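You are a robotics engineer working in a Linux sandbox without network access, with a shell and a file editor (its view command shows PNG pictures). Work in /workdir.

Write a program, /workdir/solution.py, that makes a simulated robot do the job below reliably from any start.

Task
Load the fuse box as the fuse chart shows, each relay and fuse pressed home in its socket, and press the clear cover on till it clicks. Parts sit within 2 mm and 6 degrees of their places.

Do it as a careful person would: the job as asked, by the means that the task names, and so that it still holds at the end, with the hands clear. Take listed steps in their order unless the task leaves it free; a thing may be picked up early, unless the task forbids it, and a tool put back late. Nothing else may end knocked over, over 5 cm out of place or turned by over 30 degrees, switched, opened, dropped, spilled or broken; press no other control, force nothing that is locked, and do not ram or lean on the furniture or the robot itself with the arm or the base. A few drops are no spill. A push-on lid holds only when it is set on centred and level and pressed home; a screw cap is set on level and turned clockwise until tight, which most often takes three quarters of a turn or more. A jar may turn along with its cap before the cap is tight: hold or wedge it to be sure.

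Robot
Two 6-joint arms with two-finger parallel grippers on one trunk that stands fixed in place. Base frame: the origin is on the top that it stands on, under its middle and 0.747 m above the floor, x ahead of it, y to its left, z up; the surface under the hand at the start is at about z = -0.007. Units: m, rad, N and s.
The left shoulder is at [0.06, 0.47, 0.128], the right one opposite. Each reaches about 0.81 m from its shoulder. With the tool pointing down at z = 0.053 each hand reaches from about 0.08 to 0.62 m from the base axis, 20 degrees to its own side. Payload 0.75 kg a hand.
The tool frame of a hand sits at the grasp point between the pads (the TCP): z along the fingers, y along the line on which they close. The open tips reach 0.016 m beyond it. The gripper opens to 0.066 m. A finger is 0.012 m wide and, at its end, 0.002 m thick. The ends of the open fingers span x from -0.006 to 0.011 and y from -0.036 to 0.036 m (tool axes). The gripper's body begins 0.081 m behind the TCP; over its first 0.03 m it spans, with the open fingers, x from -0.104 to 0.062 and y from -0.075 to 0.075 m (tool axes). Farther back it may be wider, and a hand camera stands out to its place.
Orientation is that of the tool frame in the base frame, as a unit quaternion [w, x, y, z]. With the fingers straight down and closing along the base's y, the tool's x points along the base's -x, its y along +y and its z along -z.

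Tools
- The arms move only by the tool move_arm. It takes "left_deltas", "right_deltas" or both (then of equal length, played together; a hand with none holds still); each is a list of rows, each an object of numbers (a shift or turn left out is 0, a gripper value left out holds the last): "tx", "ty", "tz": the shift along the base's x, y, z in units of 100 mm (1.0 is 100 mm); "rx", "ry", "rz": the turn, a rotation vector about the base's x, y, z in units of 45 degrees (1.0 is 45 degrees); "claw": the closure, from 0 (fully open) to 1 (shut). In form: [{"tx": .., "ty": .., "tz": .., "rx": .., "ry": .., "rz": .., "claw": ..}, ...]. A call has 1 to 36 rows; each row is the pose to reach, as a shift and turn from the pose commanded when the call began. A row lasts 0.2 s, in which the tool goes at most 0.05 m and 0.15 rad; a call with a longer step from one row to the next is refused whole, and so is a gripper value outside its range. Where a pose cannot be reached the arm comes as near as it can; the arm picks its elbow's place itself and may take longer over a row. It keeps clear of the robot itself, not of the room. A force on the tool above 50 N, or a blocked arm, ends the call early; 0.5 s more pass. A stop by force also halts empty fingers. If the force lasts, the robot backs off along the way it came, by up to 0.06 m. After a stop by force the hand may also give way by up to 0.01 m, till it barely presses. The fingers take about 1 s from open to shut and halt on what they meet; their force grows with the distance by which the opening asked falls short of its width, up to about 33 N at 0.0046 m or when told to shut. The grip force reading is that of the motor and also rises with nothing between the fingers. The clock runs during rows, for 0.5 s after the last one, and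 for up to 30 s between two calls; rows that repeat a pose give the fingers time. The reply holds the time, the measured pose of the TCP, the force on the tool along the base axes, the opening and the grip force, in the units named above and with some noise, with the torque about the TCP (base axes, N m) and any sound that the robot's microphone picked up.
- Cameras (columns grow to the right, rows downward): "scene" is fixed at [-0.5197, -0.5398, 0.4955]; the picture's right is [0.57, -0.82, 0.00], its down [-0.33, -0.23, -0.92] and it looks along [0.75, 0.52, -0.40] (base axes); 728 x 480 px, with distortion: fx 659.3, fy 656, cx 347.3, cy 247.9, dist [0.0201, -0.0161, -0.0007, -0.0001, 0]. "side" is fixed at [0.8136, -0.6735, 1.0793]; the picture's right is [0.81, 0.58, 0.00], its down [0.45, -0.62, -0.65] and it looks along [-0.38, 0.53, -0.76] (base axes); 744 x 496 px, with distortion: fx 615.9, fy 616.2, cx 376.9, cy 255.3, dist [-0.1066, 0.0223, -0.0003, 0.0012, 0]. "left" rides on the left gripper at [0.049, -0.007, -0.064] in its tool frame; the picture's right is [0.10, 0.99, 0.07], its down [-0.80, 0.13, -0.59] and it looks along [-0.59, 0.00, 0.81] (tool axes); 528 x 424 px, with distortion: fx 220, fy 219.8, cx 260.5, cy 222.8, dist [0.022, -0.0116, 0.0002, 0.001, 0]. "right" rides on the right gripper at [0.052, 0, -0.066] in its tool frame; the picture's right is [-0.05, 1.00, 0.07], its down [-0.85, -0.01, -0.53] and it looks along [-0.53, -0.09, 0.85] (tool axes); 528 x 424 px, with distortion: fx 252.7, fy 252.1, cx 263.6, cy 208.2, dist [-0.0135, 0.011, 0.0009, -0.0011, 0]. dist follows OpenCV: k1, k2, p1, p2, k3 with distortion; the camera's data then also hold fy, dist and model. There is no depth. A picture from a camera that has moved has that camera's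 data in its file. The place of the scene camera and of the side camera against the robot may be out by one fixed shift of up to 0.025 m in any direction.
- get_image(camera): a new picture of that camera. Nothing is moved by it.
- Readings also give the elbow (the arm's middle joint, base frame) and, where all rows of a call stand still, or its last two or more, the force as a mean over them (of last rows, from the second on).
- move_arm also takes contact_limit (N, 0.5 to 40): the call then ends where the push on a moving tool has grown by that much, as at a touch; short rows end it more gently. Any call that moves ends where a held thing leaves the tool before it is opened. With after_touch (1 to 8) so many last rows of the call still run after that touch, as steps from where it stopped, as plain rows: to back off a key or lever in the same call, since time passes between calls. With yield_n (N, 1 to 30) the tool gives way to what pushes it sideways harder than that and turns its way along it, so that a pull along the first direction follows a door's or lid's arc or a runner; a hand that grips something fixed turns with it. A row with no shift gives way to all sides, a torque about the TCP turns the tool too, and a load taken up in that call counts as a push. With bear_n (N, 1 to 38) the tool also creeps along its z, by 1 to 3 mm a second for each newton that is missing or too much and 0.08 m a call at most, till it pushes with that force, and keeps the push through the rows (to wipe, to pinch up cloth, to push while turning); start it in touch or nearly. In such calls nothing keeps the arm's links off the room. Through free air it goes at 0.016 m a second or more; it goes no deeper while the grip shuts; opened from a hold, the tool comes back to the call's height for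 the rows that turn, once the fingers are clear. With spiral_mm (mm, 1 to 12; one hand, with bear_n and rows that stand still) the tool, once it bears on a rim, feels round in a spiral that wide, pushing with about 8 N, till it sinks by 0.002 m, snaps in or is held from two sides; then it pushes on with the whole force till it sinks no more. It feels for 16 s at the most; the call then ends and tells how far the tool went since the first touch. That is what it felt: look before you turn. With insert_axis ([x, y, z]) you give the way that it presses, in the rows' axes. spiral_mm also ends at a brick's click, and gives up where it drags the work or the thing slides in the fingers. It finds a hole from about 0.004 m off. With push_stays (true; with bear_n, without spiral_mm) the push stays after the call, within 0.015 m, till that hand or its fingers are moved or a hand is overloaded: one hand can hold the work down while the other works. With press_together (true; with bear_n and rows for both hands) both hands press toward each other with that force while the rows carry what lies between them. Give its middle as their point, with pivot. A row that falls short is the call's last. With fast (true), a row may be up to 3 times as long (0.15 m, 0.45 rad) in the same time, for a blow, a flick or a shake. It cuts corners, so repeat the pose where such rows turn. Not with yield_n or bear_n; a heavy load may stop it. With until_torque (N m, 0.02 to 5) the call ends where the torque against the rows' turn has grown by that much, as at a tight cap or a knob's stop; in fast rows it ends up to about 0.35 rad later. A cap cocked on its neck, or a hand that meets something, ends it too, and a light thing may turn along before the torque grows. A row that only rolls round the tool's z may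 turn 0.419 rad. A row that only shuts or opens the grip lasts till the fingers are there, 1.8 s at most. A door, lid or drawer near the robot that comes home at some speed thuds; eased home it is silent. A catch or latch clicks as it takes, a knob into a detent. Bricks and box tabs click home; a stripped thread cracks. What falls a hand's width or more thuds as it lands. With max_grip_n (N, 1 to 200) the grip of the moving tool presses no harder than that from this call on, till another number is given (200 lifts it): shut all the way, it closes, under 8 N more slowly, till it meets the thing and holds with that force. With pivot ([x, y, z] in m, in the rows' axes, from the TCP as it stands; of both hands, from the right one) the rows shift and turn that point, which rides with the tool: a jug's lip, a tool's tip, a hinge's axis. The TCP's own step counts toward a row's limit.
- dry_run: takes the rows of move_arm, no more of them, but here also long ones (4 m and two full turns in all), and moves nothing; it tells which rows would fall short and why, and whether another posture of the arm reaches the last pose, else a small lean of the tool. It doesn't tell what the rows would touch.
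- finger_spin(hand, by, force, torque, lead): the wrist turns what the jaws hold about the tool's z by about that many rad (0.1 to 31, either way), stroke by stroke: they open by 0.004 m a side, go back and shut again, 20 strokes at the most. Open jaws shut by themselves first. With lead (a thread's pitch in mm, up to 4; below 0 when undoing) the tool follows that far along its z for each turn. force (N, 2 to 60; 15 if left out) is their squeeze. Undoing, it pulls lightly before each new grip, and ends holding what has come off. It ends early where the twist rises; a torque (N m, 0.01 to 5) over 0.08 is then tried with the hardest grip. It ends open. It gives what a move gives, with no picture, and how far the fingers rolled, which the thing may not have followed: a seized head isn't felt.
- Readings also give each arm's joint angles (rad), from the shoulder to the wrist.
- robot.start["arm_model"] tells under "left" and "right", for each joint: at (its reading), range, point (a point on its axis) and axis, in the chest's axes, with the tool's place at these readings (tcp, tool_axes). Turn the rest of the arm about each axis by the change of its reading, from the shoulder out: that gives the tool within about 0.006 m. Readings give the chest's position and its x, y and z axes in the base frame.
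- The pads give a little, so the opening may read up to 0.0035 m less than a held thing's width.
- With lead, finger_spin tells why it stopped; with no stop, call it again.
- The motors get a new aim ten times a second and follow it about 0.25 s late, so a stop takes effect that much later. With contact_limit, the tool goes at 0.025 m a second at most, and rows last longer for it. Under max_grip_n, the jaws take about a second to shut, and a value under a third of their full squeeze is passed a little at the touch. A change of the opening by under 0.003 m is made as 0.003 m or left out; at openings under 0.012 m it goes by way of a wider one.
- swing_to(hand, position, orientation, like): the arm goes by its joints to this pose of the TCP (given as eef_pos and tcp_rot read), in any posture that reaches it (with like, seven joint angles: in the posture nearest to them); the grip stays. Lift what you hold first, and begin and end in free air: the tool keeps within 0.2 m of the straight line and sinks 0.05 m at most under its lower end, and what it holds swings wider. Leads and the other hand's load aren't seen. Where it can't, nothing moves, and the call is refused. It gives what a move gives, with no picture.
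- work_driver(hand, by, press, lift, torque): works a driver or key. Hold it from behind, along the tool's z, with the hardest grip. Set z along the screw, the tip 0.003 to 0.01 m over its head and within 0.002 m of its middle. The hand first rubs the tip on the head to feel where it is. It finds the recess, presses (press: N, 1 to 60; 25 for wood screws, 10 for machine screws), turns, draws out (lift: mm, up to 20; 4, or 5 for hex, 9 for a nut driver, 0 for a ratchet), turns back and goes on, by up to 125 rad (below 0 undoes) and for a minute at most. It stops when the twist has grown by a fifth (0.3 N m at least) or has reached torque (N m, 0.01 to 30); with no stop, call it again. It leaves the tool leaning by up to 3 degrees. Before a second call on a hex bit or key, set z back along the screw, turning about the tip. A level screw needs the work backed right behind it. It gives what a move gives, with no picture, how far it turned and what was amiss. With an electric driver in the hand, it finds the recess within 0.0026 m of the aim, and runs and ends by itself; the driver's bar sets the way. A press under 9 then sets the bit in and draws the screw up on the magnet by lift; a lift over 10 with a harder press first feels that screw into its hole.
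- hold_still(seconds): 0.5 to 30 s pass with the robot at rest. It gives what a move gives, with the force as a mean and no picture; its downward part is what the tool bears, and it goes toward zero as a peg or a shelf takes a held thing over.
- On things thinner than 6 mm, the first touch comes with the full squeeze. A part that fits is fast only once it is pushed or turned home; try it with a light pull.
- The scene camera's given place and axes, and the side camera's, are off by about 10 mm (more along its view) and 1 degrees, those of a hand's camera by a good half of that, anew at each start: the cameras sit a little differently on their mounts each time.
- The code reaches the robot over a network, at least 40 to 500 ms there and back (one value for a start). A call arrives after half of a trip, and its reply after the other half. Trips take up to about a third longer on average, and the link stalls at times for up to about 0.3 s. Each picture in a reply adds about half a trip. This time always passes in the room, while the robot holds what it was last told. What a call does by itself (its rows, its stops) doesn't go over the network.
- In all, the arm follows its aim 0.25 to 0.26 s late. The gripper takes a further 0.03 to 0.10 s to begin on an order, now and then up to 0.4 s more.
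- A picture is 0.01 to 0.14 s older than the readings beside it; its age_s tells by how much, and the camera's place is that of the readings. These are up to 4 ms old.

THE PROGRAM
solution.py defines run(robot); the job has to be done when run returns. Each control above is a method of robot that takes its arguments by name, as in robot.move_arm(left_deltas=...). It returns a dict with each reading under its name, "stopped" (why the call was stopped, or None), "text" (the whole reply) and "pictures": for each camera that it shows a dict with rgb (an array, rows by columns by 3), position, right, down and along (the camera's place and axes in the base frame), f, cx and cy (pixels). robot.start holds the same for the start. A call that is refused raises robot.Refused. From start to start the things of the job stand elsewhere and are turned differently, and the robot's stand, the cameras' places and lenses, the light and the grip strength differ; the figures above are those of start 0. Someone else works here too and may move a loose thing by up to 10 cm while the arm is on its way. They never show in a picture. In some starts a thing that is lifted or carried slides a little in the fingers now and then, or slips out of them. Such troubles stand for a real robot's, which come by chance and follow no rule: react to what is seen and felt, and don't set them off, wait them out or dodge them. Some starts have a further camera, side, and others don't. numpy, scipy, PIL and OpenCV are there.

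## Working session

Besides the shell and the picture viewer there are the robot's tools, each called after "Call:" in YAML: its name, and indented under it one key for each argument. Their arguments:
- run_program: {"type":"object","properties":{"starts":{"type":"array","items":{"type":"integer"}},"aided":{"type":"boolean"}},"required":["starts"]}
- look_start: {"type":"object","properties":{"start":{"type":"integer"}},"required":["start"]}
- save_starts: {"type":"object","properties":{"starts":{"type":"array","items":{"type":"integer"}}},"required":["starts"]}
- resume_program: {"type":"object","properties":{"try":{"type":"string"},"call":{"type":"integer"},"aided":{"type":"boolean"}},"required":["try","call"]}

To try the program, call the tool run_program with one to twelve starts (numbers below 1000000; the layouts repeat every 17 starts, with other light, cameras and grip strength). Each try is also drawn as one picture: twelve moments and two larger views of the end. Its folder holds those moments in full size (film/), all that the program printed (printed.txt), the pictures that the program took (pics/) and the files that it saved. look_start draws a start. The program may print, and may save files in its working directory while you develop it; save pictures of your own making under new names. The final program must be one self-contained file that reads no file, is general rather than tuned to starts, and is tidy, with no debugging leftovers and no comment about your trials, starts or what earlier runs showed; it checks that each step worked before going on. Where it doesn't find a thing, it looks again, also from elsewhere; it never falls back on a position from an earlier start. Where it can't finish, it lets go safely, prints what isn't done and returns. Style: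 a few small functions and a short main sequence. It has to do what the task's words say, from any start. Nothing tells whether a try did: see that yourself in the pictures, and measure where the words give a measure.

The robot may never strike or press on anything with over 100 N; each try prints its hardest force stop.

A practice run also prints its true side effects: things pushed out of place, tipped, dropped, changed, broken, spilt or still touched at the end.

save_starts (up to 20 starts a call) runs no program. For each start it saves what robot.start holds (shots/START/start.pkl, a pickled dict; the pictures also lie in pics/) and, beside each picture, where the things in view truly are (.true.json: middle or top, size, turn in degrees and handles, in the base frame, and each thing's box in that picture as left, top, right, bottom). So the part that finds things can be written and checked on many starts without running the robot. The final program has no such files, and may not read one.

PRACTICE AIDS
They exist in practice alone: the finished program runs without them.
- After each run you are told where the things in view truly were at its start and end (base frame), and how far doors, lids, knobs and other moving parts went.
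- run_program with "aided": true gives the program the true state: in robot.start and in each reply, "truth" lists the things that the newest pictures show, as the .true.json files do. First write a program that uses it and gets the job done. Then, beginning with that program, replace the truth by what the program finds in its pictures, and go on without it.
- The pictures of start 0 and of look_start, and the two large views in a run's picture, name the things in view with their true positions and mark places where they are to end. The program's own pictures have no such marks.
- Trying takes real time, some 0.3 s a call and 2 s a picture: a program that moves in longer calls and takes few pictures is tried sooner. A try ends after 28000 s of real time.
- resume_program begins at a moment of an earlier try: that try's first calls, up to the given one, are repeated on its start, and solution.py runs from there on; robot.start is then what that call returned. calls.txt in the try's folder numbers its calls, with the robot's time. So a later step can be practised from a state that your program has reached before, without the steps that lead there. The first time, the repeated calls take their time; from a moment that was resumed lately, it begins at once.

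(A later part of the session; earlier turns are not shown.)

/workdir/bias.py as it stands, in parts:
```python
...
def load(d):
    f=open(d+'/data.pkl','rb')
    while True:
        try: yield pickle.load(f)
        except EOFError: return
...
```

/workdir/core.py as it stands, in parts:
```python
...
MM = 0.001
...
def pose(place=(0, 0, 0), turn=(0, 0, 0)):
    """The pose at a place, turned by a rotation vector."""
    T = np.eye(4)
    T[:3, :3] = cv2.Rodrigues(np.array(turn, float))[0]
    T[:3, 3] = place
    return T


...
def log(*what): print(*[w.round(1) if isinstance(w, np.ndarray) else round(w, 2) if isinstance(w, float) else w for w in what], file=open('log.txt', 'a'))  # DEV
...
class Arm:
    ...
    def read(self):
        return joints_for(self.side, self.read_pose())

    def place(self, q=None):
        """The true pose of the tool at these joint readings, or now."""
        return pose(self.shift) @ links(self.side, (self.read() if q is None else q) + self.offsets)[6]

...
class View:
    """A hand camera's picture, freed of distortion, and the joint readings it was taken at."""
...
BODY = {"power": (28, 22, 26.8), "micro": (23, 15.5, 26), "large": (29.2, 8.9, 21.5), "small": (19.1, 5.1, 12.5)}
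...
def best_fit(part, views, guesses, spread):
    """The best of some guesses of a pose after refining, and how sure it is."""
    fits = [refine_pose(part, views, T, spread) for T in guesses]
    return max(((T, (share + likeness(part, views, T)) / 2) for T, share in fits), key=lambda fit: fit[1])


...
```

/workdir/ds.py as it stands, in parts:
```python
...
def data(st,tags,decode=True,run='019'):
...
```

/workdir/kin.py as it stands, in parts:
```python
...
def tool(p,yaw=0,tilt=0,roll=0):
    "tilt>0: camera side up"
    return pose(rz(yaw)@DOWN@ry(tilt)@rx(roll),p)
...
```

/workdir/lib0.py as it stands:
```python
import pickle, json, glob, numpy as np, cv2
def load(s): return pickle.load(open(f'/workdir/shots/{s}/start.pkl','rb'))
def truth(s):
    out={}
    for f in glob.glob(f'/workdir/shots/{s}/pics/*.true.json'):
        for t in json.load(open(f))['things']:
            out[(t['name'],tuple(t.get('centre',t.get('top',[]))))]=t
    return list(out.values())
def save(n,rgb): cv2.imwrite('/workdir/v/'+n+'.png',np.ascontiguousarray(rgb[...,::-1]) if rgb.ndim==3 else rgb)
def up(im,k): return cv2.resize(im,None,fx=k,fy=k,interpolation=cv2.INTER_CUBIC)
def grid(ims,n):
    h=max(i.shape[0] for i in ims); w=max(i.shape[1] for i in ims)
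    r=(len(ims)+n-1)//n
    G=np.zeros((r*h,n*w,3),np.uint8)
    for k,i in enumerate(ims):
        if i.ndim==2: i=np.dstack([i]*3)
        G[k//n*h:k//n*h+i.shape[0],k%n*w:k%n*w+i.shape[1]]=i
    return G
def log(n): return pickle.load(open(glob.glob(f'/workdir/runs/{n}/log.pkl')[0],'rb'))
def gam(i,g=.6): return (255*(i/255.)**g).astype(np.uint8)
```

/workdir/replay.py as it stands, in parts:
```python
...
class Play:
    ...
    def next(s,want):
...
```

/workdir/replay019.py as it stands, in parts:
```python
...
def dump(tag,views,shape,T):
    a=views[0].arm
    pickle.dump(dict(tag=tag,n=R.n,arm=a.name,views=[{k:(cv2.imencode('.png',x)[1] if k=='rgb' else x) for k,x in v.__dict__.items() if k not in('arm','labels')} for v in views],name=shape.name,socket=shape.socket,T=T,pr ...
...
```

```bash
cd /workdir && export OMP_NUM_THREADS=1; grep -B3 -A5 -m2 " over" runs/053_start176/log.txt | tr -s ' ' | cut -c1-110; cat > yoff.py <<'E'
from dev import *
import glob,re
def snaps(run):
    f=open(f'runs/{run}/data.pkl','rb'); b=pickle.load(open(sorted(glob.glob(f'runs/{run}/s[0-9]*.pkl'))[0],'rb')); A={a.name:a for a in b.arms}
    while True:
        try: d=pickle.load(f)
        except Exception: return
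        yield b,A,d
def view_of(A,x):
    v=View.__new__(View); v.__dict__.update(x); v.rgb=cv2.imdecode(x['rgb'],1); v.arm=A[x['hand']]; v.labels=None; return v
def attempts(run):
    "hold snap just before each descent, and whether that descent clicked"
    L=open(f'runs/{run}/log.txt').read().split('\n'); k=-1; out={}
    for i,l in enumerate(L):
        if ' hold ' in l: k+=1
        if ' over ' in l:
            nxt=[]
            for m in L[i+1:i+12]:
                if ' hold ' in m or ' over ' in m: break
                nxt.append(m)
            out[k]=any('snap' in m for m in nxt)
    k=-1
    for b,A,d in snaps(run):
        if d['tag']=='hold':
            k+=1
            if k in out and d['name']!='cover': yield b,A,d,out[k]
if __name__=='__main__':
  R=[]
  for f in sorted(glob.glob('runs/05[3-7]*/data.pkl')+glob.glob('runs/043*/data.pkl')):
    run=f.split('/')[1]; s=''
    for b,A,d,ok in attempts(run):
        v=view_of(A,d['views'][0]); part=next(p for p in b.parts if p.name==d['name']); tool=v.arm.place(v.q)
        T,sure=best_fit(part,[v],[tool@pose(Y*y*MM)@d['held'] for y in (-1.5,0,1.5)],np.kron(np.eye(2),tool[:3,:3])*(1e-3,2e-3,1e-3,1e-4,1e-4,1e-4))
        y=(inv(tool)@T-d['held'])[1,3]*1e3; R.append((part.kind,y,sure,ok,run,v.arm.name)); s+=' %s%s%+.1f%s'%(v.arm.name[0].upper(),part.kind[0],y,'' if ok else '!')
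    print(run[4:],s)
  pickle.dump(R,open('yoff.pkl','wb'))
  for kind in BODY:
    for lo,hi in ((0,.3),(.3,.6),(.6,1),(1,9)):
        o=[r[3] for r in R if r[0]==kind and lo<=abs(r[1])<hi]; print(kind,lo,'%d/%d'%(sum(o),len(o)),end='; ')
    print()
E
python yoff.py
```

```text
 hold 0.95 0.0 | true [0 0 0] tilt 0/0
 box [-0.1 -0.2 0.8] -0.0 0.53 409
 hone [-0.1 0.4 -0.9] [ 8.5 12.7 0.3]
 over [-0.8 0.2 3.1] [ 0.3 0.3 -0.2] | box [ 0 0 -1]
 push 11 [-1.3 -0. -1.1] [ -6.7 -13.7 2.2]
 push 20 [ 0.2 0.7 -3.4] [-3.1 -1.4 5.1]
 push 28 [ 0.3 1.1 -7.5] [ 4. 10.8 22.4]
 push 35 [-0.2 1. -7.6] [-3.4 -1. 16.3]
 push 41 [ 0.2 1.1 -12.2] [-2.8 -1.4 26.9]
--
 hone [ 0.7 -1. -2.9] [ 7. 11.4 -0.2]
 hone [ 0.8 -0.2 -1.2] [ 7.7 11. 0.4]
 hone [-0.6 0.1 0.8] [ 1.9 1.3 -0.7]
 over [0.5 0.3 4.8] [-0.1 -0.2 -0.1] | box [ 0 1 -1]
 push 11 [ 0.4 0. -0.8] [-3.3 -6.5 3.5]
 push 20 [ 0.2 -0.4 -3.2] [5.4 7. 8.9]
 push 28 [ 0.1 -0.4 -6.2] [ 2.5 0.9 22.4]
 push 35 [ 0.4 -0.3 -10.9] [ 4.1 6.1 30.4]
 push 35 [ 0.4 -0.3 -10.9] [ 4.1 6.1 30.4] snap
start37  Rp-0.5 Rm-0.4 Rp-0.9 Rm-1.1! Rm-0.2 Rp-0.2 Rl-0.6 Rl+1.1 Rl+0.7 Rl-0.9 Rl+0.8 Ls+1.4 Ls-0.3 Rs+1.3 Ls+0.0 Ls+1.2! Ls+1.5! Ls-0.1! Ls+1.2 Ls+0.4
start46  Rp-0.1 Rm+0.2 Rp+0.4 Rm-0.2 Rp-0.1 Ll-1.5! Ll-1.5 Rl-0.0 Ll+0.2 Rl+0.0 Ls-0.1 Ls-0.3! Ls+0.2! Rs+0.3 Ls-0.7! Rs-0.5 Rs-0.1 Rs+0.1 Rs+1.4! Ls+1.9
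start48  Rp-0.6 Rm-0.0 Rp-0.3 Rm-0.3 Rp-0.2 Rl-0.2 Rl-0.2 Rl-0.0 Ll+0.9 Ll+0.6 Ls+0.1 Ls-1.7 Ls+0.1 Ls+0.3 Rs-0.4 Rs-0.2
start52  Rp+1.2 Rm+0.1 Rp-0.1 Rm+0.1 Rp-0.2 Rl+0.3 Rl+0.3 Rl+0.2 Rl+0.3 Rl+0.2 Ls+1.5 Ls-0.5 Ls-0.2 Ls-0.7 Ls-1.3 Ls-0.3
start101  Rp+0.8! Rp+0.7! Rp+0.7! Rp+0.8! Lp-2.0! Lp-1.5! Lp-0.2! Lp-2.2 Rm-1.3 Lp+0.6! Lp+0.7! Lp+0.6 Rm-0.5! Rm-0.5 Rp+2.2 Rl-0.7 Rl+0.4 Rl-0.0 Ll-1.5 Rl+0.0 Rs+0.7 Ls-0.1! Ls+0.6! Ls-0.2! Ls-0.0! Rs-0.0 Ls+0.3 Ls-0.1! Ls-0.2! Ls-0.2 Ls+1.2! Ls+1.1 Ls+4.0! Ls+2.6! Ls+3.1
start109  Rp-0.0 Lm+1.1 Rp-0.5 Lm+0.0 Rp-0.0 Ll+1.0 Rl-0.5 Rl+1.1 Rl-0.5 Rl+0.1! Rl+0.2 Ls-1.5 Ls-1.5 Rs+0.4! Rs-0.5! Ls+1.0 Ls-0.9 Ls-0.1
start111  Rp-1.1 Rm-1.3 Rp-1.0 Rm-0.3 Lp-0.2 Rl+0.6 Rl+0.1 Rl-0.8 Rl-0.1 Ll-0.2 Rs-1.1 Ls-0.6! Ls+0.2 Ls-1.3 Rs-1.1 Ls+1.1! Ls+1.9! Ls+0.1! Ls-0.0 Rs-1.4
start176  Rp+0.2 Rm-0.1 Rp+0.2 Rm-0.1 Rp+0.7 Rl+0.4 Rl+1.1 Rl+0.7 Rl+0.5 Rl+0.4 Ls+0.2! Ls-0.1 Ls+0.3 Rs+1.5 Ls-0.4 Ls+0.3 Rs-1.5
start201  Lp+0.2 Rm+0.3 Rp+0.2! Rp+0.9 Rm+0.1 Rp+1.0 Ll+1.5 Ll+0.0 Rl+0.3 Ll+0.3 Ll-0.7 Ls-0.5 Ls-0.4 Ls+0.9 Ls+0.4 Rs-1.5
start60  Rp+0.1 Rm+1.8 Rp+0.0 Lm+0.5 Lp-0.6 Rl-0.2 Rl-0.2 Rl-0.2 Rl-0.1 Rl+0.1 Ls+1.7 Ls-0.6 Ls-0.8 Ls+0.8 Ls-0.9 Ls+0.6
start53  Rp-0.2 Rm+0.2 Lm+0.0 Lp+0.6 Rl+0.1 Rl-0.0 Rl-0.1 Rl+1.1! Rl+0.6 Ll+0.3! Ll+0.8 Rs+0.7! Ls+1.7 Ls+1.2 Rs-0.1 Rs-0.0 Ls+0.8
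start55  Lp+0.1 Lm+0.2 Rp+0.4 Rm+0.9 Rp-0.7 Rl+0.4! Rl+0.0 Rl+4.0 Ll-0.3! Ll+0.9 Rl+0.8 Rs+0.0 Ls+0.3 Ls-1.3 Rs-1.6 Rs+0.3 Rs-1.4
start58  Rp-0.6 Lm+2.3 Rp-0.4 Rm+0.3 Rp+0.1 Rl+0.3 Rl-0.6 Rl+1.3 Rl+0.0 Rl+0.7 Rs-0.4 Rs+0.2! Rs-0.9 Ls+1.2 Rs+1.0 Ls+1.0! Ls+0.8 Ls-0.7! Ls-1.8! Ls-0.4! Ls+1.5! Ls+0.4
power 0 18/20; power 0.3 9/9; power 0.6 5/11; power 1 6/8; 
micro 0 16/16; micro 0.3 4/5; micro 0.6 1/1; micro 1 5/6; 
large 0 29/32; large 0.3 12/13; large 0.6 13/13; large 1 9/11; 
small 0 23/33; small 0.3 14/19; small 0.6 12/16; small 1 26/37; 
```

```bash
cd /workdir && md5sum solution.py final.py old/final_064.py && wc -l solution.py && python3 -m py_compile solution.py && echo compiles && grep -nE "open\(|pickle|imwrite|imread|np\.load|np\.save|truth|DEV" solution.py; sed -n 1,70p solution.py; tail -n 60 solution.py
```

```text
4b51bdbe89c31c63998ac034b1810a04  solution.py
4b51bdbe89c31c63998ac034b1810a04  final.py
4b51bdbe89c31c63998ac034b1810a04  old/final_064.py
1833 solution.py
compiles
"""Loads the fuse box as its chart shows and presses the cover on.

Lengths are in metres and angles in radians; a pose is a 4 x 4 matrix in the base frame.
"""
from collections import namedtuple
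from contextlib import contextmanager, suppress
from dataclasses import dataclass
from functools import lru_cache
from itertools import product

import cv2
import numpy as np
from numpy.linalg import inv, norm
from scipy import ndimage
from scipy.optimize import least_squares, linear_sum_assignment
from scipy.spatial import KDTree
from scipy.spatial.transform import Rotation

MM = 0.001
X, Y, Z = np.eye(3)


class Trouble(Exception):
    """A step did not work out."""


# ---------------------------------------------------------------- geometry

def pose(place=(0, 0, 0), turn=(0, 0, 0)):
    """The pose at a place, turned by a rotation vector."""
    T = np.eye(4)
    T[:3, :3] = cv2.Rodrigues(np.array(turn, float))[0]
    T[:3, 3] = place
    return T


def spin(axis, angle):
    return pose(turn=axis * angle)


def turn_of(T):
    return Rotation.from_matrix(T[:3, :3]).as_rotvec()


def carry(T, points):
    return points @ T[:3, :3].T + T[:3, 3]


def nudged(T, step):
    """The pose shifted by step[:3] and turned in place by step[3:]."""
    return pose(T[:3, 3] + step[:3], step[3:6]) @ pose(-T[:3, 3]) @ T


def unit(v):
    return v / (norm(v, axis=-1, keepdims=True) + 1e-12)


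def heading(v):
    return np.arctan2(v[1], v[0])


def lattice(low, high, step):
    """Points that fill a block, its faces included."""
    axes = [np.linspace(a, b, int(np.ceil(abs(b - a) / step)) + 1) for a, b in zip(low, high)]
    return np.array(list(product(*axes)))


# ---------------------------------------------------------------- the arm's build

UPPER_ARM, BEND = np.hypot(0.05955, 0.3), np.arctan2(0.05955, 0.3)
    kin = [other for other in bench.parts if other.looks == part.looks]
    if bench.stale or part.T is None or not part.compared and any(other.T is None for other in kin):
        return look_again(bench)
    if not part.compared:
        compare_colours(bench, kin)
    examine(bench, part)
    arm, grip, opening = choose_grip(bench, part)
    grasp(bench, part, arm, grip, opening)
    if grip.rough:
        return set_down(bench, arm)
    arm = hand_over(bench, arm)
    turn = seat_for(bench, bench.space(), arm, part, arm.held, 0)
    if turn is None or not bench.setbacks and DETOUR < Ways(bench, part).as_held(arm) < np.inf:
        set_down(bench, arm)
    else:
        insert(bench, arm, turn)


def load_cover(bench, cover):
    if bench.stale or cover.T is None:
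        return look_again(bench)
    examine_cover(bench, choose_cover_grip(bench)[0])
    arm, grip, turn = choose_cover_grip(bench)
    grasp(bench, cover, arm, grip, 0.03)
    insert(bench, arm, turn)


def bring_home(bench, thing, load):
    """Works at a thing until it has clicked home or is seen to be down."""
    for attempt in range(TRIES):
        if not thing.home:
            bench.setbacks = max(attempt - 1, 0)
            with troubles_told(bench.arms[0].robot):
                back_off(bench)
                (press if thing.seated else load)(bench, thing)


def finish(bench):
    """Lets go of what is held, takes both hands away and tells what is left undone."""
    with troubles_told(bench.arms[0].robot):
        back_off(bench)
    for arm in bench.arms:
        with troubles_told(arm.robot):
            park(bench.space(), arm)
    undone = [thing.name for thing in (*bench.parts, bench.cover) if not thing.home]
    print("Not done: " + ", ".join(undone) if undone else "The fuse box is loaded and its cover is on.")


def run(robot):
    arms, bench = [Arm(robot, "left"), Arm(robot, "right")], None
    for _ in range(3):
        with troubles_told(robot):
            bench = bench or set_up(arms)
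    if bench is None:
        return print("Not done: the whole job")
    for part in bench.parts * 2:
        bring_home(bench, part, load_part)
    if all(part.home for part in bench.parts):
        bring_home(bench, bench.cover, load_cover)
    finish(bench)
```

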